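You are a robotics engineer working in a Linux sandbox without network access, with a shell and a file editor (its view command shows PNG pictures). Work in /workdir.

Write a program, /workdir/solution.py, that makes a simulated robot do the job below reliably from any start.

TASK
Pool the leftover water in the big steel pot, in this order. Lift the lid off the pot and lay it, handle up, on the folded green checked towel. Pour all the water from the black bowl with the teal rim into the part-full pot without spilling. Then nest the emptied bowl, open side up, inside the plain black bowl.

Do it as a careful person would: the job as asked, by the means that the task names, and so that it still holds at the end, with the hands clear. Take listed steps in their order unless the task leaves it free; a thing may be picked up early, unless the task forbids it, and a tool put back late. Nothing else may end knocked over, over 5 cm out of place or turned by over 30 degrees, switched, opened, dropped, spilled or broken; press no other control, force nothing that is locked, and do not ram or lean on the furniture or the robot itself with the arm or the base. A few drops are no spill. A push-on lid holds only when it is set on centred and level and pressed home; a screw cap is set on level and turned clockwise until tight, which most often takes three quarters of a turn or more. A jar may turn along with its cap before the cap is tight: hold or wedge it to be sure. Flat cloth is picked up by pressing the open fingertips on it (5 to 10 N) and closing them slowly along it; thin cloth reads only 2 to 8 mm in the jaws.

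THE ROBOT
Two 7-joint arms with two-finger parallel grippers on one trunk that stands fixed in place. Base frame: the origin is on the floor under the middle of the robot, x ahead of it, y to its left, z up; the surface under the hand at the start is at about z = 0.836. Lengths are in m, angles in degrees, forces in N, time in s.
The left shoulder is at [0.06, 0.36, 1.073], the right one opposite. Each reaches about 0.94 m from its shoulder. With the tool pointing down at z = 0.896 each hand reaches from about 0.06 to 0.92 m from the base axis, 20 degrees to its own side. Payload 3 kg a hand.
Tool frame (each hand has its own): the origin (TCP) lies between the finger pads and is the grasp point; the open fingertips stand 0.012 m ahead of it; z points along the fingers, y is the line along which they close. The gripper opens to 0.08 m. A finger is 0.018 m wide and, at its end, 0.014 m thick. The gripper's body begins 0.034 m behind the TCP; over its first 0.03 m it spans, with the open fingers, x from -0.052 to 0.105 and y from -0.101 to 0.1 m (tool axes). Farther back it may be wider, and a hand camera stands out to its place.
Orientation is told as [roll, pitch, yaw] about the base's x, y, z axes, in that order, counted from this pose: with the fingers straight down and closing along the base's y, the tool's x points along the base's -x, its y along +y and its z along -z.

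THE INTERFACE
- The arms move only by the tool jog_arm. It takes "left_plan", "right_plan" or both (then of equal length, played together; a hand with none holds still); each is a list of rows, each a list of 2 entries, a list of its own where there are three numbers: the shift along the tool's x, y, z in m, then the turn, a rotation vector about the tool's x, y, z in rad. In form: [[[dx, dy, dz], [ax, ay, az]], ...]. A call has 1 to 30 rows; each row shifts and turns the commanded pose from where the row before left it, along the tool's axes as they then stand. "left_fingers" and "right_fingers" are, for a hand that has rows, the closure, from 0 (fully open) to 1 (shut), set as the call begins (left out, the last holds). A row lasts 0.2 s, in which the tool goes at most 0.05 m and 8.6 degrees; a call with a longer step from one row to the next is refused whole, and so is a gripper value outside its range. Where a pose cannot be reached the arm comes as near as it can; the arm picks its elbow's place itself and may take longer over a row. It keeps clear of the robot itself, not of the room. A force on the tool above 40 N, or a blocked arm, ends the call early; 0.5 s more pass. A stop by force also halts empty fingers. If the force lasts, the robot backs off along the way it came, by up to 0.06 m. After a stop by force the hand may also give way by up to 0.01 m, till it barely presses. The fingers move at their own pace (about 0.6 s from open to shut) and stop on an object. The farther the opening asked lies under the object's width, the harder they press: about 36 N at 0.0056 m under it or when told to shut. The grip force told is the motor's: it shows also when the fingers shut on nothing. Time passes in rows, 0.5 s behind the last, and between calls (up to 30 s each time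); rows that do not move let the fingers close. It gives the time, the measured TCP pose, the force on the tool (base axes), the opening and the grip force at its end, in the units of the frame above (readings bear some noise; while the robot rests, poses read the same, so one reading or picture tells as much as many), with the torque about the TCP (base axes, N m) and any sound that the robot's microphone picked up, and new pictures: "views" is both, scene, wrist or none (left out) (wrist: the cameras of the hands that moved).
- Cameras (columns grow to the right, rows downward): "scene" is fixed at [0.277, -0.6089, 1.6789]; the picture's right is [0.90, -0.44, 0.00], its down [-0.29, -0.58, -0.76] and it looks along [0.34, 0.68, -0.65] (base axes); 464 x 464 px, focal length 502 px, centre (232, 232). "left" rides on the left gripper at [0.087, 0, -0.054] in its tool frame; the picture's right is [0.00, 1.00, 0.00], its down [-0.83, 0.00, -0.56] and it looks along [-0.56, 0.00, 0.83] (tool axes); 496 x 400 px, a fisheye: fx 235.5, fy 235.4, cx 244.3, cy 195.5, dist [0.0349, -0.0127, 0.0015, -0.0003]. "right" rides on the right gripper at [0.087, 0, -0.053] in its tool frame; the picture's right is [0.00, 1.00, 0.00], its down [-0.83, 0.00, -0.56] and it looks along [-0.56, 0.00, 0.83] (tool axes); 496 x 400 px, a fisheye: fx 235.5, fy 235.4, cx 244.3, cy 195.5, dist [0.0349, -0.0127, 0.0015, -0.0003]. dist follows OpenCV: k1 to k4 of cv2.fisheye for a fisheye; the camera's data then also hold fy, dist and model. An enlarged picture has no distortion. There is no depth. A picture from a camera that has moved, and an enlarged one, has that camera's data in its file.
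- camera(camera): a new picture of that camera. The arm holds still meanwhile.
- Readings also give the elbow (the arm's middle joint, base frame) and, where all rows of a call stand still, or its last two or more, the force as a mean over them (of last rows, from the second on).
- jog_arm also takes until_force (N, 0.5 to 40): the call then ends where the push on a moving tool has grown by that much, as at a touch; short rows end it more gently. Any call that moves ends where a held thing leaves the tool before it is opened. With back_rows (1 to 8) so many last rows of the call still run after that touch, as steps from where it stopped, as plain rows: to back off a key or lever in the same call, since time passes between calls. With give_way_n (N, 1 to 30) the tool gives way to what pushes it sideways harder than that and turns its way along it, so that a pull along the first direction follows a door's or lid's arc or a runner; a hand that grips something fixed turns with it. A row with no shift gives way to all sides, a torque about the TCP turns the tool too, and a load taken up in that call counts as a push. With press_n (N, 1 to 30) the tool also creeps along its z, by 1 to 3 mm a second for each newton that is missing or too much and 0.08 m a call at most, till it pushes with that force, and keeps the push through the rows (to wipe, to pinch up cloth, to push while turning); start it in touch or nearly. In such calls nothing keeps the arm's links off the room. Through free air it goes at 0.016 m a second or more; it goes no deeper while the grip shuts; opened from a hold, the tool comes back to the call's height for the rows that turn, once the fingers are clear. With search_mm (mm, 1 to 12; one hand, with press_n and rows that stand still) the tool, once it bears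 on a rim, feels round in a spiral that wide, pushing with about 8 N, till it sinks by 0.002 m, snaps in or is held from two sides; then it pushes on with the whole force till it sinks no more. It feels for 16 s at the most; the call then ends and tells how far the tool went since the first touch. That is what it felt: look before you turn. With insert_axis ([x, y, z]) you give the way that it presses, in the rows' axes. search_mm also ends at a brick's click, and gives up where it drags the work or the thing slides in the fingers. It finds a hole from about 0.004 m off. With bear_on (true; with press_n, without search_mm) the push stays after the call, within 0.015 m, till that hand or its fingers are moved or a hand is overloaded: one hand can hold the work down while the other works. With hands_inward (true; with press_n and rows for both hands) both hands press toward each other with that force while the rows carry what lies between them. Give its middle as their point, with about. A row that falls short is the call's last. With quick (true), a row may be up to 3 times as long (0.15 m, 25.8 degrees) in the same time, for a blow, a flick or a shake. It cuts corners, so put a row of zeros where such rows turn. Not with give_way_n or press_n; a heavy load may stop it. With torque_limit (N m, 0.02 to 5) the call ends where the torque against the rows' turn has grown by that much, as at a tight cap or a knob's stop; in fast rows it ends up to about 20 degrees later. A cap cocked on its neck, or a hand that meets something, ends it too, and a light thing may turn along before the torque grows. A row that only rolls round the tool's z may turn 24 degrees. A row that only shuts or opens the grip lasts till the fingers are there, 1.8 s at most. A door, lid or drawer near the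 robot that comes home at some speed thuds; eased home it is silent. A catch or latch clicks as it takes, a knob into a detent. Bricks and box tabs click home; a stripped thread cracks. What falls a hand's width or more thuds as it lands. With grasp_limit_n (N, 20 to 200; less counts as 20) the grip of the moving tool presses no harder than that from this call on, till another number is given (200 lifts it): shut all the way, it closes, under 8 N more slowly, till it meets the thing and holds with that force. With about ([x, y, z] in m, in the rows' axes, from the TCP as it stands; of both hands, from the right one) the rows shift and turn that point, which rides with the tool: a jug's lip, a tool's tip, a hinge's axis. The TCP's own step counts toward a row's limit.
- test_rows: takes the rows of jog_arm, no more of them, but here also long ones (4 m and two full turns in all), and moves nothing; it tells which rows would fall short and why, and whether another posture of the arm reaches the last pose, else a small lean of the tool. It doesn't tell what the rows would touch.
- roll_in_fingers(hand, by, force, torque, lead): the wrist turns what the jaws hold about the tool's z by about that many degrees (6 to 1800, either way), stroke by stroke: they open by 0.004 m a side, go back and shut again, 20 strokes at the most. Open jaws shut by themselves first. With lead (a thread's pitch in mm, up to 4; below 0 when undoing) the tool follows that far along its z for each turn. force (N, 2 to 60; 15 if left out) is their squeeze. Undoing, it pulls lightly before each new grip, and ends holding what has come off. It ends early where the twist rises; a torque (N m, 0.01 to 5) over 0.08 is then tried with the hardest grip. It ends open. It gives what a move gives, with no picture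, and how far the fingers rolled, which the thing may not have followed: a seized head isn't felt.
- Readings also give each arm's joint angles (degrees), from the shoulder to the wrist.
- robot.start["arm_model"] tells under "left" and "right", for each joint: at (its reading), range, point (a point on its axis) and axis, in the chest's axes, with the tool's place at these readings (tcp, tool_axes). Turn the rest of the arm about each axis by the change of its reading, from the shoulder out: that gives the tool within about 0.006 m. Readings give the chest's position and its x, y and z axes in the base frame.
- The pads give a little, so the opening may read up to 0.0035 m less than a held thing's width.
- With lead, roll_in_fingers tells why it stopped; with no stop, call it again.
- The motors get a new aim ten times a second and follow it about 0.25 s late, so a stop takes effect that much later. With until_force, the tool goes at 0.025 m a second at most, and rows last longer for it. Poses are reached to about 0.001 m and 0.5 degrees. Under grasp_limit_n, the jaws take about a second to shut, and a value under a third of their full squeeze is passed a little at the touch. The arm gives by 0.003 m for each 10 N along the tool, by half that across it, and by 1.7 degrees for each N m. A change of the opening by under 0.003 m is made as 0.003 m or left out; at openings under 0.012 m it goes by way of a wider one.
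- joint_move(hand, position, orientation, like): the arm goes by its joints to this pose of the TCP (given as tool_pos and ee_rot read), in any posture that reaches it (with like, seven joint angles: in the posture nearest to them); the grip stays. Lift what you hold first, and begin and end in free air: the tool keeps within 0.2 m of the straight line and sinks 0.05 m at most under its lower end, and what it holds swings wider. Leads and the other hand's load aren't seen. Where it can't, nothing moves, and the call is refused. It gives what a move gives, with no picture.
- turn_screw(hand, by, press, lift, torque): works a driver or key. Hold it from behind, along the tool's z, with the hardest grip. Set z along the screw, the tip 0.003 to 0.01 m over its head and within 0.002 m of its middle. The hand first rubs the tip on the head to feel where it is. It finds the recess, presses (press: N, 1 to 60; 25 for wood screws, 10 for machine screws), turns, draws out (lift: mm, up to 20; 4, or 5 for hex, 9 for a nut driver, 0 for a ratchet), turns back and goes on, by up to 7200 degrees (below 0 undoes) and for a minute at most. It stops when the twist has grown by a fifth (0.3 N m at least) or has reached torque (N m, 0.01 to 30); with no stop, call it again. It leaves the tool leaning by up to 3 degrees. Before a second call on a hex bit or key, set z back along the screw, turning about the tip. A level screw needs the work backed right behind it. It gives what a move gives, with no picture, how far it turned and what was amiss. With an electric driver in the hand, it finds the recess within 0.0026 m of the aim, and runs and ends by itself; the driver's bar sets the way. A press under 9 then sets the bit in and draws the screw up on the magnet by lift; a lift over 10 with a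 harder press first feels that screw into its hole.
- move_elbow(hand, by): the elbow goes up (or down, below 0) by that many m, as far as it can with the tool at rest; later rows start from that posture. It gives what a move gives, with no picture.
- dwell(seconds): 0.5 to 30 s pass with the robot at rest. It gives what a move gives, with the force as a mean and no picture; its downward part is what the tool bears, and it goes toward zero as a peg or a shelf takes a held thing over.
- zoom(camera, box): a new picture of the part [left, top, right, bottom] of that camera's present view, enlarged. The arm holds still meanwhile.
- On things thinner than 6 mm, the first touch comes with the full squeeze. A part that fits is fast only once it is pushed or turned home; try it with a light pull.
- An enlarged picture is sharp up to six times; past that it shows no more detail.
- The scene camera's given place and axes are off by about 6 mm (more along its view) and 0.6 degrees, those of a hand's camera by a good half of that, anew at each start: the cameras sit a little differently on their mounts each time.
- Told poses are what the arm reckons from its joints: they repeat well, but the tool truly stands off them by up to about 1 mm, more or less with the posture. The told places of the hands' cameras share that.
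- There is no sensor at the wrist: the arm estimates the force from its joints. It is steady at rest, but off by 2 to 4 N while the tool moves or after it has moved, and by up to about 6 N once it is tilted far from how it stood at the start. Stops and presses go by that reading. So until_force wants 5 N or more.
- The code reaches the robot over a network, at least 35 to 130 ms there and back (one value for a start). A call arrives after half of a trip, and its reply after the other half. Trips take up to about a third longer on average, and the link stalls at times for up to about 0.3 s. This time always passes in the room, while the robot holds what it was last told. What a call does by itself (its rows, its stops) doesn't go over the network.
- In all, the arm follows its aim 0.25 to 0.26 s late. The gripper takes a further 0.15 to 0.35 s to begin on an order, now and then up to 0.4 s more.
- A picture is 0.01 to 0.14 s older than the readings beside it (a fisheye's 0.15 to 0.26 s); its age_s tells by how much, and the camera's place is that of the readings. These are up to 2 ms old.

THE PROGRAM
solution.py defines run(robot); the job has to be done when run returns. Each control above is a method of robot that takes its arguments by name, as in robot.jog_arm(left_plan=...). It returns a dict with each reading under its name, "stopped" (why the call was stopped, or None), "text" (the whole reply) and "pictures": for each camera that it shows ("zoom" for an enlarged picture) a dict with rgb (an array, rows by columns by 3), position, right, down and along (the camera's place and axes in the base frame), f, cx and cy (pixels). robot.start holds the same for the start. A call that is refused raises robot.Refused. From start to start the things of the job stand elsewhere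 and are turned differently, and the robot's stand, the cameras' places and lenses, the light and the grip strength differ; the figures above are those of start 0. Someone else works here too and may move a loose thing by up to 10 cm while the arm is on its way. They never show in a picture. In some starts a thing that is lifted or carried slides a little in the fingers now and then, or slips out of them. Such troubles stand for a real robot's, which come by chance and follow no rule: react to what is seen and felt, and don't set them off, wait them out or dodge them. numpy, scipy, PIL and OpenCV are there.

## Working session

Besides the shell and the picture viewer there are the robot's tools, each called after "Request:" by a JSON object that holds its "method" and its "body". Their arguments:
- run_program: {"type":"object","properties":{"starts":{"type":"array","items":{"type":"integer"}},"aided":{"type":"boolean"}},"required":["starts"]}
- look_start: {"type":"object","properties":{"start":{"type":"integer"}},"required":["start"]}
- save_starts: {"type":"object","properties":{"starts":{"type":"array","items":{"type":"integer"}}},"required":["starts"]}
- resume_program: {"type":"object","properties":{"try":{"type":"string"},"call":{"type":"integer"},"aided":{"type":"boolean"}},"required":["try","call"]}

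Start 0 reads:
clock: 0.0
left_tool_pos: [0.5129, 0.4324, 1.317]
left_ee_rot: [0.0, 0.0, 0.0]
left_force: [0.0, 0.0, 0.0]
left_moment: [0.0, 0.0, 0.0]
left_width: 0.08
left_grip_force: 0.1
left_joint angles: [-7.1, -15.0, -1.6, 98.6, -0.4, 96.3, -8.7]
left_elbow: [0.058, 0.3621, 1.4001]
right_tool_pos: [0.5338, 0.0145, 1.2616]
right_ee_rot: [-0.3, -0.1, 0.0]
right_force: [0.0, 0.0, 0.0]
right_moment: [0.0, 0.0, 0.0]
right_width: 0.08
right_grip_force: 0.0
right_joint angles: [41.0, 10.0, -2.9, 77.5, 0.2, 92.5, 38.1]
right_elbow: [0.166, -0.2739, 1.37]
chest position: [0.0, -0.0001, 1.0731]
chest axes: [[1.0, -0.0002, 0.0], [0.0002, 1.0, 0.0], [0.0, 0.0, 1.0]]
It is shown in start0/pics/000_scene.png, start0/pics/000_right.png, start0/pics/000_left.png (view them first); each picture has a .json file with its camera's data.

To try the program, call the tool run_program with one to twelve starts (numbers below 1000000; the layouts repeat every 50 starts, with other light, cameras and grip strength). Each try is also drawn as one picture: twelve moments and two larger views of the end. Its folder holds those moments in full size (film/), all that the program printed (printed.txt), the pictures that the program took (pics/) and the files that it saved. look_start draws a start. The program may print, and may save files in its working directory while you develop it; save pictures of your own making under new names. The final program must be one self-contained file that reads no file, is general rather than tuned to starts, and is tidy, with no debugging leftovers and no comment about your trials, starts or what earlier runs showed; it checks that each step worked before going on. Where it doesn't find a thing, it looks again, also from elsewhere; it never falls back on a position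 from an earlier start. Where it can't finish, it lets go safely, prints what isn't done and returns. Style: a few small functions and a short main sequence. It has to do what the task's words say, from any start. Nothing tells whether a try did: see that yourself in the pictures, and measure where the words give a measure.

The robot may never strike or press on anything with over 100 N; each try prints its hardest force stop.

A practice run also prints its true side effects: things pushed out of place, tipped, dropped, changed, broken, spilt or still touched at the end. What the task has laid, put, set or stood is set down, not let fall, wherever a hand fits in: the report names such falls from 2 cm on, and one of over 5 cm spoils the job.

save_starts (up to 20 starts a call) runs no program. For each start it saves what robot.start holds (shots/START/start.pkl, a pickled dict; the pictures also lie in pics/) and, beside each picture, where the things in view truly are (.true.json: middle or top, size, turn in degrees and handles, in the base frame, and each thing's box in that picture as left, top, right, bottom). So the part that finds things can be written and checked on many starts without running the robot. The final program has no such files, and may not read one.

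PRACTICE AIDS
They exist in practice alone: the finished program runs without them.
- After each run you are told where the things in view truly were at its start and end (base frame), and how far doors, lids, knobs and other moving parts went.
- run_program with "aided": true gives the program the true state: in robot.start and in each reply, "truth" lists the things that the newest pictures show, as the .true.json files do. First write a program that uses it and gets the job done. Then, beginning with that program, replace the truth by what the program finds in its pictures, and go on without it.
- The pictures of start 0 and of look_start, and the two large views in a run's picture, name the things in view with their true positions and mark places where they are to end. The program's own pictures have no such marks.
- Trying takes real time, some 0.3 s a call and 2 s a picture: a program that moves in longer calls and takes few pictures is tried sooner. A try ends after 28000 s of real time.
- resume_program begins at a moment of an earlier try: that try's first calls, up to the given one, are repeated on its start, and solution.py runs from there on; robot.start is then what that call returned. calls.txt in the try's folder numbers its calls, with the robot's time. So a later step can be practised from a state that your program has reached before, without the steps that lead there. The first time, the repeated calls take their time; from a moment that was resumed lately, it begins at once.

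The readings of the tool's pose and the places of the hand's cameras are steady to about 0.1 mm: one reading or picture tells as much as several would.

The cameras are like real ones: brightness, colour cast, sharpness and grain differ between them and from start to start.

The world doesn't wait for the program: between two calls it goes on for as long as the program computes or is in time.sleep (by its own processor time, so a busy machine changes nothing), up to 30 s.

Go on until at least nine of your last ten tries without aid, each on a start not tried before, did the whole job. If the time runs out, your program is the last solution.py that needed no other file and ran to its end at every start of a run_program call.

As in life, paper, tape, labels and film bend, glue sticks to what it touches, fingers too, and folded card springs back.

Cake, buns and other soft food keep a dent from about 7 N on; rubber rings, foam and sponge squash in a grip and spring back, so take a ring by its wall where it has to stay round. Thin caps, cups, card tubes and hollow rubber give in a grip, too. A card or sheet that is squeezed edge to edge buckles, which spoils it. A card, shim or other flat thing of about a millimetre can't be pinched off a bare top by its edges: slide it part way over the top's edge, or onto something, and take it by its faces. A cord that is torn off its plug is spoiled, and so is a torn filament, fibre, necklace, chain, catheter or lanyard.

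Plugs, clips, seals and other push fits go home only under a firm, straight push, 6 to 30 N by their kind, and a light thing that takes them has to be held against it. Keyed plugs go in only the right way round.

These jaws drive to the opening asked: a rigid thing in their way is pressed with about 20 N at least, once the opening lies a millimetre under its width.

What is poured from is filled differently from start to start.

```bash
cd /workdir; ls -laR . | head -50; cat start0/pics/*.json; nproc; free -g; python3 -c "import cv2, scipy, numpy, PIL; print(cv2.__version__, scipy.__version__, numpy.__version__)"; python3 --version; pip list 2>/dev/null
```

```text
.:
total 16
drwxr-xr-x  4 agent agent 4096 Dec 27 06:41 .
drwxr-xr-x 22 root  root  4096 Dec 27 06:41 ..
drwxr-xr-x  2 agent agent 4096 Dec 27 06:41 pics
drwxr-xr-x  3 agent agent 4096 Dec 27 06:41 start0

./pics:
total 8
drwxr-xr-x 2 agent agent 4096 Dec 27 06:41 .
drwxr-xr-x 4 agent agent 4096 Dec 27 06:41 ..

./start0:
total 12
drwxr-xr-x 3 agent agent 4096 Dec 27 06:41 .
drwxr-xr-x 4 agent agent 4096 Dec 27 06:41 ..
drwxr-xr-x 2 agent agent 4096 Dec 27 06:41 pics

./start0/pics:
total 824
drwxr-xr-x 2 agent agent   4096 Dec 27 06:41 .
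drwxr-xr-x 3 agent agent   4096 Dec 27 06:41 ..
-rw-r--r-- 1 agent agent    271 Jan  1  1970 000_left.json
-rw-r--r-- 1 agent agent 283041 Jan  1  1970 000_left.png
-rw-r--r-- 1 agent agent    273 Jan  1  1970 000_right.json
-rw-r--r-- 1 agent agent 238987 Jan  1  1970 000_right.png
-rw-r--r-- 1 agent agent    198 Jan  1  1970 000_scene.json
-rw-r--r-- 1 agent agent 292062 Jan  1  1970 000_scene.png
{"position": [0.4259, 0.4331, 1.3711], "right": [-0.0003, 1.0, -0.0002], "down": [0.8266, 0.0003, 0.5627], "along": [0.5627, -0.0, -0.8266], "f": 235.5, "cx": 244.3, "cy": 195.5, "fy": 235.4, "dist": [0.0349, -0.0127, 0.0015, -0.0003], "model": "fisheye", "age_s": 0.221}{"position": [0.4473, 0.0157, 1.3149], "right": [-0.0008, 1.0, -0.005], "down": [0.8255, 0.0035, 0.5644], "along": [0.5644, -0.0036, -0.8255], "f": 235.5, "cx": 244.3, "cy": 195.5, "fy": 235.4, "dist": [0.0349, -0.0127, 0.0015, -0.0003], "model": "fisheye", "age_s": 0.214}{"position": [0.277, -0.6089, 1.6789], "right": [0.8975, -0.4409, 0.0], "down": [-0.2864, -0.5831, -0.7603], "along": [0.3352, 0.6824, -0.6496], "f": 501.9, "cx": 232.0, "cy": 232.0, "age_s": 0.091}2
               total        used        free      shared  buff/cache   available
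Mem:               3           0           3           0           0           3
Swap:              0           0           0
4.12.0 1.16.1 2.3.5
Python 3.13.15
```

View /workdir/start0/pics/000_scene.png

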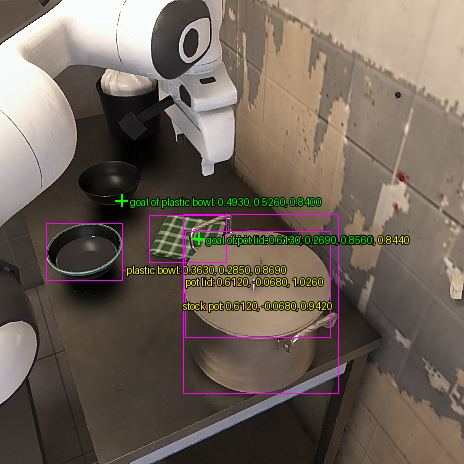

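View /workdir/start0/pics/000_right.png

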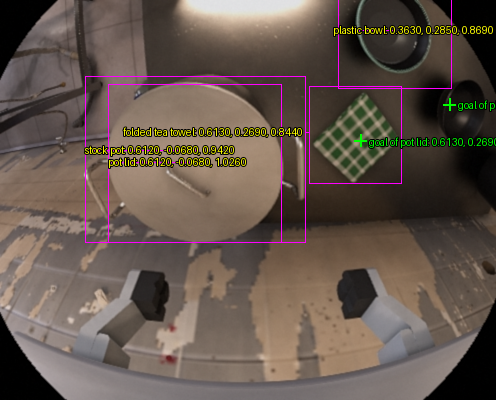

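View /workdir/start0/pics/000_left.png

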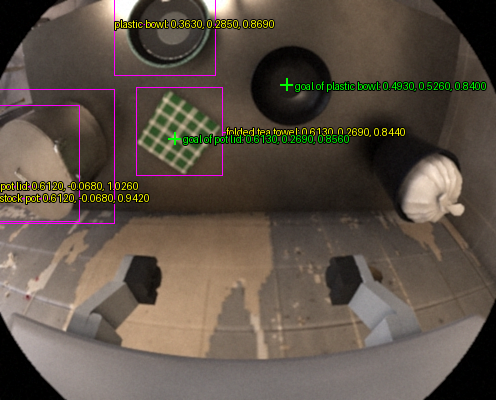

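Request:
{"method": "save_starts", "body": {"starts": [0,1,2,3,4,5,6,7,8,9,10,11,12,13,14,15,16,17,18,19]}}

```text
shots/0: start.pkl, pics/000_scene.true.json, pics/000_right.true.json, pics/000_left.true.json
shots/1: start.pkl, pics/000_scene.true.json, pics/000_right.true.json, pics/000_left.true.json
shots/2: start.pkl, pics/000_scene.true.json, pics/000_right.true.json, pics/000_left.true.json
shots/3: start.pkl, pics/000_scene.true.json, pics/000_right.true.json, pics/000_left.true.json
shots/4: start.pkl, pics/000_scene.true.json, pics/000_right.true.json, pics/000_left.true.json
shots/5: start.pkl, pics/000_scene.true.json, pics/000_right.true.json, pics/000_left.true.json
shots/6: start.pkl, pics/000_scene.true.json, pics/000_right.true.json, pics/000_left.true.json
shots/7: start.pkl, pics/000_scene.true.json, pics/000_right.true.json, pics/000_left.true.json
shots/8: start.pkl, pics/000_scene.true.json, pics/000_right.true.json, pics/000_left.true.json
shots/9: start.pkl, pics/000_scene.true.json, pics/000_right.true.json, pics/000_left.true.json
shots/10: start.pkl, pics/000_scene.true.json, pics/000_right.true.json, pics/000_left.true.json
shots/11: start.pkl, pics/000_scene.true.json, pics/000_right.true.json, pics/000_left.true.json
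shots/12: start.pkl, pics/000_scene.true.json, pics/000_right.true.json, pics/000_left.true.json
shots/13: start.pkl, pics/000_scene.true.json, pics/000_right.true.json, pics/000_left.true.json
shots/14: start.pkl, pics/000_scene.true.json, pics/000_right.true.json, pics/000_left.true.json
shots/15: start.pkl, pics/000_scene.true.json, pics/000_right.true.json, pics/000_left.true.json
shots/16: start.pkl, pics/000_scene.true.json, pics/000_right.true.json, pics/000_left.true.json
shots/17: start.pkl, pics/000_scene.true.json, pics/000_right.true.json, pics/000_left.true.json
shots/18: start.pkl, pics/000_scene.true.json, pics/000_right.true.json, pics/000_left.true.json
shots/19: start.pkl, pics/000_scene.true.json, pics/000_right.true.json, pics/000_left.true.json
```

```bash
cd /workdir; ls shots/0 shots/0/pics; cat shots/0/pics/*.true.json; python3 -c "
import pickle
d=pickle.load(open('shots/0/start.pkl','rb'))
for k,v in d.items():
    if k=='pictures':
        for c,p in v.items():
            print(c,{a:(b.shape if a=='rgb' else b) for a,b in p.items()})
    else: print(k,repr(v))
"
```

```text
shots/0:
pics
start.pkl

shots/0/pics:
000_left.json
000_left.png
000_left.true.json
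000_right.json
000_right.png
000_right.true.json
000_scene.json
000_scene.png
000_scene.true.json
{"time_s": 0.0, "things": [{"name": "pot lid", "centre": [0.612, -0.068, 1.026], "size": [0.264, 0.26, 0.034], "yaw": -130.0, "tilt": 0, "foot_top_z": [1.009, 1.043], "handles": [[0.612, -0.068, 1.039]], "box": [-6, 105, 79, 221]}, {"name": "folded tea towel", "centre": [0.613, 0.269, 0.844], "size": [0.158, 0.164, 0.017], "yaw": 51.0, "tilt": 0, "foot_top_z": [0.835, 0.853], "box": [136, 87, 222, 175]}, {"name": "plastic bowl", "centre": [0.363, 0.285, 0.869], "size": [0.166, 0.166, 0.065], "yaw": 5.0, "tilt": 0, "foot_top_z": [0.836, 0.901], "box": [114, -21, 215, 75]}, {"name": "stock pot", "centre": [0.612, -0.068, 0.942], "size": [0.326, 0.256, 0.211], "yaw": -82.0, "tilt": 0, "foot_top_z": [0.836, 1.047], "handles": [[0.59, 0.086, 1.04], [0.634, -0.223, 1.04]], "box": [-12, 89, 114, 223]}, {"name": "black bowl", "top": [0.493, 0.526, 0.84], "size": [0.062, 0.062], "yaw": -26.0}]}{"time_s": 0.0, "things": [{"name": "pot lid", "centre": [0.612, -0.068, 1.026], "size": [0.264, 0.26, 0.034], "yaw": -130.0, "tilt": 0, "foot_top_z": [1.009, 1.043], "handles": [[0.612, -0.068, 1.039]], "box": [108, 84, 281, 242]}, {"name": "folded tea towel", "centre": [0.613, 0.269, 0.844], "size": [0.158, 0.164, 0.017], "yaw": 51.0, "tilt": 0, "foot_top_z": [0.835, 0.853], "box": [309, 86, 401, 183]}, {"name": "plastic bowl", "centre": [0.363, 0.285, 0.869], "size": [0.166, 0.166, 0.065], "yaw": 5.0, "tilt": 0, "foot_top_z": [0.836, 0.901], "box": [338, -30, 451, 88]}, {"name": "stock pot", "centre": [0.612, -0.068, 0.942], "size": [0.326, 0.256, 0.211], "yaw": -82.0, "tilt": 0, "foot_top_z": [0.836, 1.047], "handles": [[0.59, 0.086, 1.04], [0.634, -0.223, 1.04]], "box": [85, 76, 305, 242]},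 {"name": "black bowl", "top": [0.493, 0.526, 0.84], "size": [0.062, 0.062], "yaw": -26.0}]}{"time_s": 0.0, "things": [{"name": "pot lid", "centre": [0.612, -0.068, 1.026], "size": [0.264, 0.26, 0.034], "yaw": -130.0, "tilt": 0, "foot_top_z": [1.009, 1.043], "handles": [[0.612, -0.068, 1.039]], "box": [185, 231, 330, 337]}, {"name": "folded tea towel", "centre": [0.613, 0.269, 0.844], "size": [0.158, 0.164, 0.017], "yaw": 51.0, "tilt": 0, "foot_top_z": [0.835, 0.853], "box": [149, 215, 226, 262]}, {"name": "plastic bowl", "centre": [0.363, 0.285, 0.869], "size": [0.166, 0.166, 0.065], "yaw": 5.0, "tilt": 0, "foot_top_z": [0.836, 0.901], "box": [46, 223, 122, 280]}, {"name": "stock pot", "centre": [0.612, -0.068, 0.942], "size": [0.326, 0.256, 0.211], "yaw": -82.0, "tilt": 0, "foot_top_z": [0.836, 1.047], "handles": [[0.59, 0.086, 1.04], [0.634, -0.223, 1.04]], "box": [183, 214, 338, 393]}, {"name": "black bowl", "top": [0.493, 0.526, 0.84], "size": [0.062, 0.062], "yaw": -26.0}]}stopped None
text 'clock: 0.0\nleft_tool_pos: [0.5129, 0.4324, 1.317]\nleft_ee_rot: [0.0, 0.0, 0.0]\nleft_force: [0.0, 0.0, 0.0]\nleft_moment: [0.0, 0.0, 0.0]\nleft_width: 0.08\nleft_grip_force: 0.1\nleft_joint angles: [-7.1, -15.0, -1.6, 98.6, -0.4, 96.3, -8.7]\nleft_elbow: [0.058, 0.3621, 1.4001]\nright_tool_pos: [0.5338, 0.0145, 1.2616]\nright_ee_rot: [-0.3, -0.1, 0.0]\nright_force: [0.0, 0.0, 0.0]\nright_moment: [0.0, 0.0, 0.0]\nright_width: 0.08\nright_grip_force: 0.0\nright_joint angles: [41.0, 10.0, -2.9, 77.5, 0.2, 92.5, 38.1]\nright_elbow: [0.166, -0.2739, 1.37]\nchest position: [0.0, -0.0001, 1.0731]\nchest axes: [[1.0, -0.0002, 0.0], [0.0002, 1.0, 0.0], [0.0, 0.0, 1.0]]'
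clock 0.0
left_tool_pos [0.5129, 0.4324, 1.317]
left_ee_rot [0.0, 0.0, 0.0]
left_force [0.0, 0.0, 0.0]
left_moment [0.0, 0.0, 0.0]
left_width 0.08
left_grip_force 0.1
left_joint angles [-7.1, -15.0, -1.6, 98.6, -0.4, 96.3, -8.7]
left_elbow [0.058, 0.3621, 1.4001]
right_tool_pos [0.5338, 0.0145, 1.2616]
right_ee_rot [-0.3, -0.1, 0.0]
right_force [0.0, 0.0, 0.0]
right_moment [0.0, 0.0, 0.0]
right_width 0.08
right_grip_force 0.0
right_joint angles [41.0, 10.0, -2.9, 77.5, 0.2, 92.5, 38.1]
right_elbow [0.166, -0.2739, 1.37]
chest position [0.0, -0.0001, 1.0731]
chest axes [[1.0, -0.0002, 0.0], [0.0002, 1.0, 0.0], [0.0, 0.0, 1.0]]
scene {'position': array([ 0.277 , -0.6089,  1.6789]), 'right': array([ 0.8975, -0.4409,  0.    ]), 'down': array([-0.2864, -0.5831, -0.7603]), 'along': array([ 0.3352,  0.6824, -0.6496]), 'f': 501.9, 'cx': 232.0, 'cy': 232.0, 'age_s': 0.091, 'rgb': (464, 464, 3)}
right {'position': array([0.4473, 0.0157, 1.3149]), 'right': array([-8.e-04,  1.e+00, -5.e-03]), 'down': array([0.8255, 0.0035, 0.5644]), 'along': array([ 0.5644, -0.0036, -0.8255]), 'f': 235.5, 'cx': 244.3, 'cy': 195.5, 'fy': 235.4, 'dist': array([ 0.0349, -0.0127,  0.0015, -0.0003]), 'model': 'fisheye', 'age_s': 0.214, 'rgb': (400, 496, 3)}
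left {'position': array([0.4259, 0.4331, 1.3711]), 'right': array([-3.e-04,  1.e+00, -2.e-04]), 'down': array([8.266e-01, 3.000e-04, 5.627e-01]), 'along': array([ 0.5627, -0.    , -0.8266]), 'f': 235.5, 'cx': 244.3, 'cy': 195.5, 'fy': 235.4, 'dist': array([ 0.0349, -0.0127,  0.0015, -0.0003]), 'model': 'fisheye', 'age_s': 0.221, 'rgb': (400, 496, 3)}
arm_model {'left': {'at': [-7.09, -14.96, -1.63, 98.62, -0.44, 96.34, -8.7], 'range': [[-164.0, 164.0], [-99.0, 99.0], [-164.0, 164.0], [6.0, 174.0], [-164.0, 164.0], [-33.0, 179.0], [-209.0, 119.0]], 'point': [[0.06, 0.36, 0.0], [0.06, 0.36, 0.0], [-0.0209, 0.3499, 0.3053], [0.0578, 0.3621, 0.3266], [0.426, 0.4191, 0.4509], [0.426, 0.4191, 0.4509], [0.513, 0.4325, 0.3439]], 'axis': [[0.0, 0.0, -1.0], [-0.1234, 0.9924, 0.0], [0.2561, 0.0319, -0.9661], [-0.1507, 0.9886, -0.0073], [-0.9824, -0.1505, -0.1103], [-0.1515, 0.9885, 0.0002], [0.0002, -0.0002, 1.0]], 'slides': [False, False, False, False, False, False, False], 'tcp': [0.5129, 0.4325, 0.2439], 'tool_axes': [[-1.0, -0.0002, 0.0002], [-0.0002, 1.0, 0.0002], [-0.0002, 0.0002, -1.0]]}, 'right': {'at': [40.96, 10.04, -2.91, 77.53, 0.22, 92.54, 38.06], 'range': [[-164.0, 164.0], [-99.0, 99.0], [-164.0, 164.0], [6.0, 174.0], [-164.0, 164.0], [-33.0, 179.0], [-209.0, 119.0]], 'point': [[0.06, -0.36, 0.0], [0.06, -0.36, 0.0], [0.1016, -0.3239, 0.3112], [0.1656, -0.2739, 0.2968], [0.4643, -0.0387, 0.3956], [0.4643, -0.0387, 0.3956], [0.5337, 0.0151, 0.2885]], 'axis': [[0.0, 0.0, 1.0], [-0.6555, 0.7552, 0.0], [0.1316, 0.1142, 0.9847], [-0.6169, 0.787, -0.0089], [0.7861, 0.6166, 0.0427], [-0.617, 0.7869, -0.005], [0.0018, -0.0049, -1.0]], 'slides': [False, False, False, False, False, False, False], 'tcp': [0.5339, 0.0146, 0.1885], 'tool_axes': [[-1.0, -0.0006, -0.0018], [-0.0006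, 1.0, -0.0049], [0.0018, -0.0049, -1.0]]}}
```

Request:
{"method": "save_starts", "body": {"starts": [20,21,22,23,24,25,26,27,28,29,30,31,32,33,34,35,36,37,38,39]}}

```text
shots/20: start.pkl, pics/000_scene.true.json, pics/000_right.true.json, pics/000_left.true.json
shots/21: start.pkl, pics/000_scene.true.json, pics/000_right.true.json, pics/000_left.true.json
shots/22: start.pkl, pics/000_scene.true.json, pics/000_right.true.json, pics/000_left.true.json
shots/23: start.pkl, pics/000_scene.true.json, pics/000_right.true.json, pics/000_left.true.json
shots/24: start.pkl, pics/000_scene.true.json, pics/000_right.true.json, pics/000_left.true.json
shots/25: start.pkl, pics/000_scene.true.json, pics/000_right.true.json, pics/000_left.true.json
shots/26: start.pkl, pics/000_scene.true.json, pics/000_right.true.json, pics/000_left.true.json
shots/27: start.pkl, pics/000_scene.true.json, pics/000_right.true.json, pics/000_left.true.json
shots/28: start.pkl, pics/000_scene.true.json, pics/000_right.true.json, pics/000_left.true.json
shots/29: start.pkl, pics/000_scene.true.json, pics/000_right.true.json, pics/000_left.true.json
shots/30: start.pkl, pics/000_scene.true.json, pics/000_right.true.json, pics/000_left.true.json
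shots/31: start.pkl, pics/000_scene.true.json, pics/000_right.true.json, pics/000_left.true.json
shots/32: start.pkl, pics/000_scene.true.json, pics/000_right.true.json, pics/000_left.true.json
shots/33: start.pkl, pics/000_scene.true.json, pics/000_right.true.json, pics/000_left.true.json
shots/34: start.pkl, pics/000_scene.true.json, pics/000_right.true.json, pics/000_left.true.json
shots/35: start.pkl, pics/000_scene.true.json, pics/000_right.true.json, pics/000_left.true.json
shots/36: start.pkl, pics/000_scene.true.json, pics/000_right.true.json, pics/000_left.true.json
shots/37: start.pkl, pics/000_scene.true.json, pics/000_right.true.json, pics/000_left.true.json
shots/38: start.pkl, pics/000_scene.true.json, pics/000_right.true.json, pics/000_left.true.json
shots/39: start.pkl, pics/000_scene.true.json, pics/000_right.true.json, pics/000_left.true.json
```

```bash
cd /workdir; mkdir -p dev; cat > dev/sheet.py <<'E'
import pickle,sys,json,numpy as np,cv2
from PIL import Image
def sheet(starts,cam,out,cols=4):
    ims=[]
    for s in starts:
        d=pickle.load(open(f'shots/{s}/start.pkl','rb'))
        im=d['pictures'][cam]['rgb'].copy()
        cv2.putText(im,str(s),(5,20),0,0.7,(255,255,0),2)
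        ims.append(im)
    while len(ims)%cols: ims.append(ims[0]*0)
    Image.fromarray(np.vstack([np.hstack(ims[i:i+cols]) for i in range(0,len(ims),cols)])).save(out)
if __name__=='__main__':
    sheet(range(0,12),'scene','dev/s0.png');sheet(range(12,24),'scene','dev/s1.png');sheet(range(24,40),'scene','dev/s2.png')
    sheet(range(0,12),'left','dev/l0.png');sheet(range(0,12),'right','dev/r0.png')
E
python3 dev/sheet.py
python3 - <<'E'
import json,pickle
for s in range(40):
    T={}
    for c in ('scene','left','right'):
        for t in json.load(open(f'shots/{s}/pics/000_{c}.true.json'))['things']: T[t['name']]=t
    d=pickle.load(open(f'shots/{s}/start.pkl','rb'))
    print(s,d['left_tool_pos'],d['right_tool_pos'],d['pictures']['scene']['position'],d['chest position'])
    for n,t in T.items():
        print('    ',n,t.get('centre',t.get('top')),t['size'],t['yaw'],t.get('foot_top_z'))
E
```

```text
0 [0.5129, 0.4324, 1.317] [0.5338, 0.0145, 1.2616] [ 0.277  -0.6089  1.6789] [0.0, -0.0001, 1.0731]
     pot lid [0.612, -0.068, 1.026] [0.264, 0.26, 0.034] -130.0 [1.009, 1.043]
     folded tea towel [0.613, 0.269, 0.844] [0.158, 0.164, 0.017] 51.0 [0.835, 0.853]
     plastic bowl [0.363, 0.285, 0.869] [0.166, 0.166, 0.065] 5.0 [0.836, 0.901]
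     stock pot [0.612, -0.068, 0.942] [0.326, 0.256, 0.211] -82.0 [0.836, 1.047]
     black bowl [0.493, 0.526, 0.84] [0.062, 0.062] -26.0 None
1 [0.5813, 0.2938, 1.2446] [0.5066, -0.1696, 1.2847] [ 0.6478 -0.9371  1.9638] [0.0001, 0.0, 1.0729]
     pot lid [0.562, -0.168, 1.026] [0.264, 0.26, 0.034] -130.0 [1.009, 1.043]
     folded tea towel [0.63, 0.141, 0.844] [0.158, 0.164, 0.017] 169.0 [0.835, 0.853]
     plastic bowl [0.282, 0.092, 0.869] [0.166, 0.166, 0.065] 94.0 [0.836, 0.901]
     stock pot [0.562, -0.168, 0.942] [0.326, 0.256, 0.211] -82.0 [0.836, 1.047]
     black bowl [0.314, 0.329, 0.84] [0.062, 0.062] 166.0 None
2 [0.5187, 0.4365, 1.3402] [0.4771, -0.0877, 1.3261] [0.332  0.9296 1.6126] [0.0001, -0.0, 1.0729]
     pot lid [0.562, -0.118, 1.026] [0.264, 0.26, 0.034] -130.0 [1.009, 1.043]
     folded tea towel [0.708, 0.282, 0.844] [0.158, 0.164, 0.017] -10.0 [0.835, 0.853]
     plastic bowl [0.351, 0.182, 0.869] [0.166, 0.166, 0.065] 79.0 [0.836, 0.901]
     stock pot [0.562, -0.118, 0.942] [0.326, 0.256, 0.211] -82.0 [0.836, 1.047]
     black bowl [0.471, 0.512, 0.84] [0.062, 0.062] 19.0 None
3 [0.4086, 0.2619, 1.3514] [0.4799, -0.0718, 1.3062] [0.6114 0.9381 1.6227] [0.0, 0.0, 1.073]
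     pot lid [0.562, -0.068, 1.026] [0.264, 0.26, 0.034] -130.0 [1.009, 1.043]
     folded tea towel [0.61, 0.267, 0.844] [0.158, 0.164, 0.017] -18.0 [0.835, 0.853]
     plastic bowl [0.29, 0.015, 0.869] [0.166, 0.166, 0.065] -21.0 [0.836, 0.901]
     stock pot [0.562, -0.068, 0.942] [0.326, 0.256, 0.211] -82.0 [0.836, 1.047]
     black bowl [0.519, 0.499, 0.84] [0.062, 0.062] 16.0 None
4 [0.4748, 0.3866, 1.2799] [0.4105, 0.0022, 1.3258] [ 0.2744 -0.6012  1.766 ] [0.0002, -0.0, 1.0729]
     pot lid [0.562, -0.118, 1.026] [0.264, 0.26, 0.034] -130.0 [1.009, 1.043]
     folded tea towel [0.617, 0.443, 0.844] [0.158, 0.164, 0.017] 126.0 [0.835, 0.853]
     plastic bowl [0.43, 0.201, 0.869] [0.166, 0.166, 0.065] -128.0 [0.836, 0.901]
     stock pot [0.562, -0.118, 0.942] [0.326, 0.256, 0.211] -82.0 [0.836, 1.047]
     black bowl [0.305, 0.46, 0.84] [0.062, 0.062] 42.0 None
5 [0.4599, 0.1542, 1.3426] [0.5712, -0.3389, 1.3103] [ 0.4752 -0.7125  1.7771] [-0.0002, -0.0003, 1.0731]
     pot lid [0.562, -0.218, 1.026] [0.264, 0.26, 0.034] -130.0 [1.009, 1.043]
     folded tea towel [0.595, 0.162, 0.844] [0.158, 0.164, 0.017] 48.0 [0.835, 0.853]
     plastic bowl [0.281, -0.097, 0.869] [0.166, 0.166, 0.065] -95.0 [0.836, 0.901]
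     stock pot [0.562, -0.218, 0.942] [0.326, 0.256, 0.211] -82.0 [0.836, 1.047]
     black bowl [0.297, 0.228, 0.84] [0.062, 0.062] -37.0 None
6 [0.4015, 0.3293, 1.2801] [0.4768, -0.0899, 1.3084] [ 0.4894 -0.6242  1.6817] [0.0002, -0.0001, 1.073]
     pot lid [0.612, -0.068, 1.026] [0.264, 0.26, 0.034] -130.0 [1.009, 1.043]
     folded tea towel [0.741, 0.286, 0.844] [0.158, 0.164, 0.017] 40.0 [0.835, 0.853]
     plastic bowl [0.346, 0.428, 0.869] [0.166, 0.166, 0.065] 49.0 [0.836, 0.901]
     stock pot [0.612, -0.068, 0.942] [0.326, 0.256, 0.211] -82.0 [0.836, 1.047]
     black bowl [0.346, 0.428, 0.84] [0.062, 0.062] 49.0 None
7 [0.4518, 0.3968, 1.253] [0.4834, -0.0407, 1.292] [ 0.5054 -0.5852  1.7419] [-0.0001, 0.0001, 1.073]
     pot lid [0.562, -0.068, 1.026] [0.264, 0.26, 0.034] -130.0 [1.009, 1.043]
     folded tea towel [0.598, 0.41, 0.844] [0.158, 0.164, 0.017] 173.0 [0.835, 0.853]
     plastic bowl [0.29, 0.384, 0.869] [0.166, 0.166, 0.065] 59.0 [0.836, 0.901]
     stock pot [0.562, -0.068, 0.942] [0.326, 0.256, 0.211] -82.0 [0.836, 1.047]
     black bowl [0.29, 0.384, 0.84] [0.062, 0.062] 59.0 None
8 [0.4493, 0.4001, 1.2728] [0.4087, -0.0381, 1.3446] [0.545  0.9224 2.1837] [-0.0001, -0.0002, 1.073]
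     pot lid [0.562, -0.118, 1.026] [0.264, 0.26, 0.034] -130.0 [1.009, 1.043]
     folded tea towel [0.671, 0.339, 0.844] [0.158, 0.164, 0.017] -1.0 [0.835, 0.853]
     plastic bowl [0.369, 0.538, 0.869] [0.166, 0.166, 0.065] -8.0 [0.836, 0.901]
     stock pot [0.562, -0.118, 0.942] [0.326, 0.256, 0.211] -82.0 [0.836, 1.047]
     black bowl [0.369, 0.538, 0.84] [0.062, 0.062] -8.0 None
9 [0.5257, 0.4447, 1.3113] [0.4786, -0.0803, 1.3456] [0.1341 0.8787 1.5618] [0.0003, 0.0001, 1.073]
     pot lid [0.562, -0.068, 1.026] [0.264, 0.26, 0.034] -130.0 [1.009, 1.043]
     folded tea towel [0.651, 0.365, 0.844] [0.158, 0.164, 0.017] -74.0 [0.835, 0.853]
     plastic bowl [0.297, 0.146, 0.869] [0.166, 0.166, 0.065] 87.0 [0.836, 0.901]
     stock pot [0.562, -0.068, 0.942] [0.326, 0.256, 0.211] -82.0 [0.836, 1.047]
     black bowl [0.357, 0.361, 0.84] [0.062, 0.062] -29.0 None
10 [0.4182, 0.4651, 1.3137] [0.5215, -0.0435, 1.3079] [0.6697 0.6978 1.8548] [0.0001, -0.0002, 1.0729]
     pot lid [0.562, -0.068, 1.026] [0.264, 0.26, 0.034] -130.0 [1.009, 1.043]
     folded tea towel [0.703, 0.346, 0.844] [0.158, 0.164, 0.017] 31.0 [0.835, 0.853]
     plastic bowl [0.344, 0.255, 0.869] [0.166, 0.166, 0.065] 7.0 [0.836, 0.901]
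     stock pot [0.562, -0.068, 0.942] [0.326, 0.256, 0.211] -82.0 [0.836, 1.047]
     black bowl [0.404, 0.527, 0.84] [0.062, 0.062] -36.0 None
11 [0.4705, 0.1196, 1.2803] [0.561, -0.3668, 1.2761] [1.0376 0.6156 1.5632] [-0.0001, 0.0, 1.0731]
     pot lid [0.597, -0.269, 1.026] [0.264, 0.26, 0.034] -175.0 [1.009, 1.043]
     folded tea towel [0.878, 0.016, 0.844] [0.158, 0.164, 0.017] 64.0 [0.835, 0.853]
     plastic bowl [0.499, -0.015, 0.869] [0.166, 0.166, 0.065] 136.0 [0.836, 0.901]
     stock pot [0.597, -0.269, 0.942] [0.326, 0.256, 0.211] -127.0 [0.836, 1.047]
     black bowl [0.725, 0.244, 0.84] [0.062, 0.062] -52.0 None
12 [0.5686, 0.3873, 1.2673] [0.5956, -0.1423, 1.2514] [ 0.5273 -0.6926  1.7153] [0.0, 0.0, 1.0729]
     pot lid [0.612, -0.168, 1.026] [0.264, 0.26, 0.034] -130.0 [1.009, 1.043]
     folded tea towel [0.748, 0.292, 0.844] [0.158, 0.164, 0.017] 0.0 [0.835, 0.853]
     plastic bowl [0.347, 0.068, 0.869] [0.166, 0.166, 0.065] 94.0 [0.836, 0.901]
     stock pot [0.612, -0.168, 0.942] [0.326, 0.256, 0.211] -82.0 [0.836, 1.047]
     black bowl [0.368, 0.312, 0.84] [0.062, 0.062] -105.0 None
13 [0.5201, 0.2764, 1.2671] [0.4776, -0.0833, 1.2766] [ 0.4438 -1.0136  1.9021] [0.0, 0.0001, 1.0731]
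     pot lid [0.612, -0.168, 1.026] [0.264, 0.26, 0.034] -130.0 [1.009, 1.043]
     folded tea towel [0.715, 0.357, 0.844] [0.158, 0.164, 0.017] -22.0 [0.835, 0.853]
     plastic bowl [0.32, -0.015, 0.869] [0.166, 0.166, 0.065] -88.0 [0.836, 0.901]
     stock pot [0.612, -0.168, 0.942] [0.326, 0.256, 0.211] -82.0 [0.836, 1.047]
     black bowl [0.325, 0.385, 0.84] [0.062, 0.062] -80.0 None
14 [0.5323, 0.3855, 1.2822] [0.5079, -0.1002, 1.3305] [ 0.6868 -0.6352  1.736 ] [-0.0, 0.0001, 1.073]
     pot lid [0.562, -0.168, 1.026] [0.264, 0.26, 0.034] -130.0 [1.009, 1.043]
     folded tea towel [0.658, 0.391, 0.844] [0.158, 0.164, 0.017] 61.0 [0.835, 0.853]
     plastic bowl [0.287, 0.12, 0.869] [0.166, 0.166, 0.065] -157.0 [0.836, 0.901]
     stock pot [0.562, -0.168, 0.942] [0.326, 0.256, 0.211] -82.0 [0.836, 1.047]
     black bowl [0.357, 0.363, 0.84] [0.062, 0.062] 49.0 None
15 [0.4598, 0.4844, 1.302] [0.4104, -0.0177, 1.3433] [-0.2294  0.8122  1.4229] [0.0, -0.0001, 1.0731]
     pot lid [0.562, -0.118, 1.026] [0.264, 0.26, 0.034] -130.0 [1.009, 1.043]
     folded tea towel [0.543, 0.445, 0.844] [0.158, 0.164, 0.017] -17.0 [0.835, 0.853]
     plastic bowl [0.405, 0.195, 0.869] [0.166, 0.166, 0.065] -130.0 [0.836, 0.901]
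     stock pot [0.562, -0.118, 0.942] [0.326, 0.256, 0.211] -82.0 [0.836, 1.047]
     black bowl [0.315, 0.5, 0.84] [0.062, 0.062] 12.0 None
16 [0.4271, 0.5315, 1.2491] [0.4109, 0.0038, 1.3251] [ 0.4992 -0.5793  1.7143] [-0.0002, 0.0001, 1.0729]
     pot lid [0.562, -0.068, 1.026] [0.264, 0.26, 0.034] -130.0 [1.009, 1.043]
     folded tea towel [0.7, 0.377, 0.844] [0.158, 0.164, 0.017] -38.0 [0.835, 0.853]
     plastic bowl [0.345, 0.596, 0.869] [0.166, 0.166, 0.065] -40.0 [0.836, 0.901]
     stock pot [0.562, -0.068, 0.942] [0.326, 0.256, 0.211] -82.0 [0.836, 1.047]
     black bowl [0.345, 0.596, 0.84] [0.062, 0.062] -40.0 None
17 [0.5466, 0.4232, 1.2644] [0.4711, -0.1151, 1.3155] [ 0.3533 -0.6583  1.7243] [-0.0001, -0.0002, 1.0729]
     pot lid [0.612, -0.118, 1.026] [0.264, 0.26, 0.034] -130.0 [1.009, 1.043]
     folded tea towel [0.615, 0.312, 0.844] [0.158, 0.164, 0.017] -64.0 [0.835, 0.853]
     plastic bowl [0.357, -0.065, 0.869] [0.166, 0.166, 0.065] -82.0 [0.836, 0.901]
     stock pot [0.612, -0.118, 0.942] [0.326, 0.256, 0.211] -82.0 [0.836, 1.047]
     black bowl [0.33, 0.467, 0.84] [0.062, 0.062] 108.0 None
18 [0.5377, 0.3712, 1.3372] [0.5954, -0.1492, 1.2459] [ 0.4297 -0.6989  1.5823] [0.0001, -0.0, 1.0731]
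     pot lid [0.562, -0.068, 1.026] [0.264, 0.26, 0.034] -130.0 [1.009, 1.043]
     folded tea towel [0.674, 0.349, 0.844] [0.158, 0.164, 0.017] 84.0 [0.835, 0.853]
     plastic bowl [0.291, 0.081, 0.869] [0.166, 0.166, 0.065] 13.0 [0.836, 0.901]
     stock pot [0.562, -0.068, 0.942] [0.326, 0.256, 0.211] -82.0 [0.836, 1.047]
     black bowl [0.412, 0.318, 0.84] [0.062, 0.062] -35.0 None
19 [0.4835, 0.3153, 1.3079] [0.4654, -0.1382, 1.3506] [ 0.6844 -1.3348  2.0981] [0.0001, 0.0, 1.073]
     pot lid [0.562, -0.168, 1.026] [0.264, 0.26, 0.034] -130.0 [1.009, 1.043]
     folded tea towel [0.599, 0.137, 0.844] [0.158, 0.164, 0.017] 103.0 [0.835, 0.853]
     plastic bowl [0.299, 0.134, 0.869] [0.166, 0.166, 0.065] 4.0 [0.836, 0.901]
     stock pot [0.562, -0.168, 0.942] [0.326, 0.256, 0.211] -82.0 [0.836, 1.047]
     black bowl [0.444, 0.402, 0.84] [0.062, 0.062] -111.0 None
20 [0.5008, 0.3584, 1.3069] [0.4752, -0.1016, 1.2469] [ 0.1382 -0.8406  1.2705] [0.0, -0.0, 1.0729]
     pot lid [0.562, -0.168, 1.026] [0.264, 0.26, 0.034] -130.0 [1.009, 1.043]
     folded tea towel [0.664, 0.388, 0.844] [0.158, 0.164, 0.017] -13.0 [0.835, 0.853]
     plastic bowl [0.341, 0.196, 0.869] [0.166, 0.166, 0.065] -77.0 [0.836, 0.901]
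     stock pot [0.562, -0.168, 0.942] [0.326, 0.256, 0.211] -82.0 [0.836, 1.047]
     black bowl [0.357, 0.468, 0.84] [0.062, 0.062] 41.0 None
21 [0.489, 0.4321, 1.3404] [0.4851, -0.0151, 1.263] [ 0.4944 -1.0047  1.7896] [0.0001, 0.0001, 1.0731]
     pot lid [0.562, -0.118, 1.026] [0.264, 0.26, 0.034] -130.0 [1.009, 1.043]
     folded tea towel [0.688, 0.407, 0.844] [0.158, 0.164, 0.017] 43.0 [0.835, 0.853]
     plastic bowl [0.32, 0.08, 0.869] [0.166, 0.166, 0.065] -90.0 [0.836, 0.901]
     stock pot [0.562, -0.118, 0.942] [0.326, 0.256, 0.211] -82.0 [0.836, 1.047]
     black bowl [0.375, 0.467, 0.84] [0.062, 0.062] -158.0 None
22 [0.5971, 0.2322, 1.2625] [0.5181, -0.2118, 1.2597] [0.3565 0.6736 1.7288] [-0.0001, 0.0001, 1.073]
     pot lid [0.562, -0.218, 1.026] [0.264, 0.26, 0.034] -130.0 [1.009, 1.043]
     folded tea towel [0.525, 0.184, 0.844] [0.158, 0.164, 0.017] -22.0 [0.835, 0.853]
     plastic bowl [0.287, 0.068, 0.869] [0.166, 0.166, 0.065] -99.0 [0.836, 0.901]
     stock pot [0.562, -0.218, 0.942] [0.326, 0.256, 0.211] -82.0 [0.836, 1.047]
     black bowl [0.324, 0.285, 0.84] [0.062, 0.062] 91.0 None
23 [0.5198, 0.4475, 1.2485] [0.4079, -0.0472, 1.3515] [ 0.6479 -0.655   1.6707] [0.0, -0.0, 1.073]
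     pot lid [0.562, -0.118, 1.026] [0.264, 0.26, 0.034] -130.0 [1.009, 1.043]
     folded tea towel [0.571, 0.448, 0.844] [0.158, 0.164, 0.017] 93.0 [0.835, 0.853]
     plastic bowl [0.3, 0.124, 0.869] [0.166, 0.166, 0.065] -170.0 [0.836, 0.901]
     stock pot [0.562, -0.118, 0.942] [0.326, 0.256, 0.211] -82.0 [0.836, 1.047]
     black bowl [0.292, 0.545, 0.84] [0.062, 0.062] -22.0 None
24 [0.6048, 0.3275, 1.2467] [0.4527, -0.1745, 1.3081] [ 0.6801 -1.0484  1.8065] [0.0001, -0.0, 1.073]
     pot lid [0.562, -0.168, 1.026] [0.264, 0.26, 0.034] -130.0 [1.009, 1.043]
     folded tea towel [0.658, 0.234, 0.844] [0.158, 0.164, 0.017] -1.0 [0.835, 0.853]
     plastic bowl [0.31, -0.102, 0.869] [0.166, 0.166, 0.065] 89.0 [0.836, 0.901]
     stock pot [0.562, -0.168, 0.942] [0.326, 0.256, 0.211] -82.0 [0.836, 1.047]
     black bowl [0.291, 0.24, 0.84] [0.062, 0.062] -149.0 None
25 [0.4764, 0.0914, 1.3286] [0.4895, -0.2857, 1.3537] [ 0.3602 -0.8031  1.7517] [0.0002, -0.0, 1.073]
     pot lid [0.562, -0.318, 1.026] [0.264, 0.26, 0.034] -130.0 [1.009, 1.043]
     folded tea towel [0.699, 0.171, 0.844] [0.158, 0.164, 0.017] -79.0 [0.835, 0.853]
     plastic bowl [0.32, -0.12, 0.869] [0.166, 0.166, 0.065] -90.0 [0.836, 0.901]
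     stock pot [0.562, -0.318, 0.942] [0.326, 0.256, 0.211] -82.0 [0.836, 1.047]
     black bowl [0.293, 0.154, 0.84] [0.062, 0.062] 7.0 None
26 [0.369, 0.3783, 1.3521] [0.4763, -0.0926, 1.2557] [0.6398 0.6719 1.9046] [0.0001, -0.0001, 1.0729]
     pot lid [0.562, -0.118, 1.026] [0.264, 0.26, 0.034] -130.0 [1.009, 1.043]
     folded tea towel [0.461, 0.315, 0.844] [0.158, 0.164, 0.017] 123.0 [0.835, 0.853]
     plastic bowl [0.32, 0.08, 0.869] [0.166, 0.166, 0.065] -90.0 [0.836, 0.901]
     stock pot [0.562, -0.118, 0.942] [0.326, 0.256, 0.211] -82.0 [0.836, 1.047]
     black bowl [0.321, 0.531, 0.84] [0.062, 0.062] 175.0 None
27 [0.5062, 0.4711, 1.3396] [0.4824, -0.0437, 1.3104] [0.2545 0.9703 1.5834] [-0.0, 0.0, 1.073]
     pot lid [0.612, -0.068, 1.026] [0.264, 0.26, 0.034] -130.0 [1.009, 1.043]
     folded tea towel [0.727, 0.306, 0.844] [0.158, 0.164, 0.017] -52.0 [0.835, 0.853]
     plastic bowl [0.418, 0.272, 0.869] [0.166, 0.166, 0.065] -111.0 [0.836, 0.901]
     stock pot [0.612, -0.068, 0.942] [0.326, 0.256, 0.211] -82.0 [0.836, 1.047]
     black bowl [0.518, 0.567, 0.84] [0.062, 0.062] 115.0 None
28 [0.5751, 0.2848, 1.2892] [0.4707, -0.1171, 1.3213] [ 0.655  -0.8313  2.0222] [0.0001, 0.0001, 1.073]
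     pot lid [0.612, -0.118, 1.026] [0.264, 0.26, 0.034] -130.0 [1.009, 1.043]
     folded tea towel [0.72, 0.289, 0.844] [0.158, 0.164, 0.017] -9.0 [0.835, 0.853]
     plastic bowl [0.486, 0.373, 0.869] [0.166, 0.166, 0.065] 131.0 [0.836, 0.901]
     stock pot [0.612, -0.118, 0.942] [0.326, 0.256, 0.211] -82.0 [0.836, 1.047]
     black bowl [0.486, 0.373, 0.84] [0.062, 0.062] 131.0 None
29 [0.4166, 0.3624, 1.3153] [0.4824, -0.0524, 1.275] [0.562  0.9772 1.7207] [-0.0001, -0.0, 1.0729]
     pot lid [0.562, -0.068, 1.026] [0.264, 0.26, 0.034] -130.0 [1.009, 1.043]
     folded tea towel [0.559, 0.313, 0.844] [0.158, 0.164, 0.017] -180.0 [0.835, 0.853]
     plastic bowl [0.285, 0.056, 0.869] [0.166, 0.166, 0.065] -11.0 [0.836, 0.901]
     stock pot [0.562, -0.068, 0.942] [0.326, 0.256, 0.211] -82.0 [0.836, 1.047]
     black bowl [0.322, 0.594, 0.84] [0.062, 0.062] 131.0 None
30 [0.5027, 0.2968, 1.2942] [0.4773, -0.0868, 1.3487] [0.6992 0.9706 2.0493] [-0.0002, 0.0, 1.0729]
     pot lid [0.612, -0.118, 1.026] [0.264, 0.26, 0.034] -130.0 [1.009, 1.043]
     folded tea towel [0.67, 0.209, 0.844] [0.158, 0.164, 0.017] 59.0 [0.835, 0.853]
     plastic bowl [0.38, 0.188, 0.869] [0.166, 0.166, 0.065] -170.0 [0.836, 0.901]
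     stock pot [0.612, -0.118, 0.942] [0.326, 0.256, 0.211] -82.0 [0.836, 1.047]
     black bowl [0.543, 0.448, 0.84] [0.062, 0.062] 109.0 None
31 [0.4691, 0.3029, 1.2687] [0.4806, -0.0667, 1.3436] [0.0748 0.7177 1.8055] [-0.0001, -0.0, 1.0732]
     pot lid [0.562, -0.118, 1.026] [0.264, 0.26, 0.034] -130.0 [1.009, 1.043]
     folded tea towel [0.59, 0.19, 0.844] [0.158, 0.164, 0.017] 91.0 [0.835, 0.853]
     plastic bowl [0.424, 0.471, 0.869] [0.166, 0.166, 0.065] -36.0 [0.836, 0.901]
     stock pot [0.562, -0.118, 0.942] [0.326, 0.256, 0.211] -82.0 [0.836, 1.047]
     black bowl [0.424, 0.471, 0.84] [0.062, 0.062] -36.0 None
32 [0.4948, 0.4925, 1.3361] [0.485, -0.0142, 1.2668] [ 0.3898 -0.5936  1.7086] [-0.0, -0.0001, 1.073]
     pot lid [0.562, -0.118, 1.026] [0.264, 0.26, 0.034] -130.0 [1.009, 1.043]
     folded tea towel [0.682, 0.438, 0.844] [0.158, 0.164, 0.017] -94.0 [0.835, 0.853]
     plastic bowl [0.439, 0.282, 0.869] [0.166, 0.166, 0.065] 119.0 [0.836, 0.901]
     stock pot [0.562, -0.118, 0.942] [0.326, 0.256, 0.211] -82.0 [0.836, 1.047]
     black bowl [0.427, 0.492, 0.84] [0.062, 0.062] -90.0 None
33 [0.5857, 0.3404, 1.3146] [0.4646, -0.141, 1.3411] [ 0.6481 -0.6615  1.7509] [-0.0001, -0.0001, 1.0729]
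     pot lid [0.612, -0.168, 1.026] [0.264, 0.26, 0.034] -130.0 [1.009, 1.043]
     folded tea towel [0.642, 0.419, 0.844] [0.158, 0.164, 0.017] -111.0 [0.835, 0.853]
     plastic bowl [0.337, -0.16, 0.869] [0.166, 0.166, 0.065] 163.0 [0.836, 0.901]
     stock pot [0.612, -0.168, 0.942] [0.326, 0.256, 0.211] -82.0 [0.836, 1.047]
     black bowl [0.401, 0.32, 0.84] [0.062, 0.062] -112.0 None
34 [0.5008, 0.3934, 1.2991] [0.4105, -0.0055, 1.3341] [0.6071 0.9868 1.6014] [-0.0001, 0.0001, 1.0731]
     pot lid [0.562, -0.068, 1.026] [0.264, 0.26, 0.034] -130.0 [1.009, 1.043]
     folded tea towel [0.632, 0.238, 0.844] [0.158, 0.164, 0.017] -128.0 [0.835, 0.853]
     plastic bowl [0.307, 0.16, 0.869] [0.166, 0.166, 0.065] -85.0 [0.836, 0.901]
     stock pot [0.562, -0.068, 0.942] [0.326, 0.256, 0.211] -82.0 [0.836, 1.047]
     black bowl [0.399, 0.536, 0.84] [0.062, 0.062] -139.0 None
35 [0.4308, 0.337, 1.29] [0.4747, -0.1005, 1.2499] [0.486  0.8665 1.7607] [0.0001, -0.0001, 1.0731]
     pot lid [0.612, -0.118, 1.026] [0.264, 0.26, 0.034] -130.0 [1.009, 1.043]
     folded tea towel [0.726, 0.438, 0.844] [0.158, 0.164, 0.017] 115.0 [0.835, 0.853]
     plastic bowl [0.355, -0.037, 0.869] [0.166, 0.166, 0.065] 93.0 [0.836, 0.901]
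     stock pot [0.612, -0.118, 0.942] [0.326, 0.256, 0.211] -82.0 [0.836, 1.047]
     black bowl [0.352, 0.529, 0.84] [0.062, 0.062] 103.0 None
36 [0.4592, 0.405, 1.3051] [0.4784, -0.0796, 1.3524] [-0.0886  0.8622  1.4351] [-0.0001, -0.0, 1.0731]
     pot lid [0.562, -0.068, 1.026] [0.264, 0.26, 0.034] -130.0 [1.009, 1.043]
     folded tea towel [0.687, 0.406, 0.844] [0.158, 0.164, 0.017] -29.0 [0.835, 0.853]
     plastic bowl [0.306, -0.033, 0.869] [0.166, 0.166, 0.065] 87.0 [0.836, 0.901]
     stock pot [0.562, -0.068, 0.942] [0.326, 0.256, 0.211] -82.0 [0.836, 1.047]
     black bowl [0.358, 0.384, 0.84] [0.062, 0.062] -74.0 None
37 [0.4232, 0.3509, 1.2936] [0.4748, -0.1007, 1.3173] [ 0.5531 -0.6798  1.6736] [0.0, -0.0, 1.073]
     pot lid [0.562, -0.118, 1.026] [0.264, 0.26, 0.034] -130.0 [1.009, 1.043]
     folded tea towel [0.64, 0.288, 0.844] [0.158, 0.164, 0.017] 93.0 [0.835, 0.853]
     plastic bowl [0.417, 0.46, 0.869] [0.166, 0.166, 0.065] 163.0 [0.836, 0.901]
     stock pot [0.562, -0.118, 0.942] [0.326, 0.256, 0.211] -82.0 [0.836, 1.047]
     black bowl [0.417, 0.46, 0.84] [0.062, 0.062] 163.0 None
38 [0.5139, 0.2843, 1.2976] [0.5013, -0.1503, 1.3024] [0.0468 0.766  1.656 ] [-0.0001, 0.0001, 1.0732]
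     pot lid [0.562, -0.168, 1.026] [0.264, 0.26, 0.034] -130.0 [1.009, 1.043]
     folded tea towel [0.682, 0.225, 0.844] [0.158, 0.164, 0.017] -11.0 [0.835, 0.853]
     plastic bowl [0.284, 0.012, 0.869] [0.166, 0.166, 0.065] -12.0 [0.836, 0.901]
     stock pot [0.562, -0.168, 0.942] [0.326, 0.256, 0.211] -82.0 [0.836, 1.047]
     black bowl [0.313, 0.413, 0.84] [0.062, 0.062] 136.0 None
39 [0.4756, 0.4752, 1.3459] [0.409, 0.0362, 1.3396] [0.0137 0.9413 1.6284] [0.0, 0.0001, 1.0731]
     pot lid [0.562, -0.068, 1.026] [0.264, 0.26, 0.034] -130.0 [1.009, 1.043]
     folded tea towel [0.607, 0.348, 0.844] [0.158, 0.164, 0.017] -139.0 [0.835, 0.853]
     plastic bowl [0.361, 0.238, 0.869] [0.166, 0.166, 0.065] -22.0 [0.836, 0.901]
     stock pot [0.562, -0.068, 0.942] [0.326, 0.256, 0.211] -82.0 [0.836, 1.047]
     black bowl [0.314, 0.599, 0.84] [0.062, 0.062] 171.0 None
```

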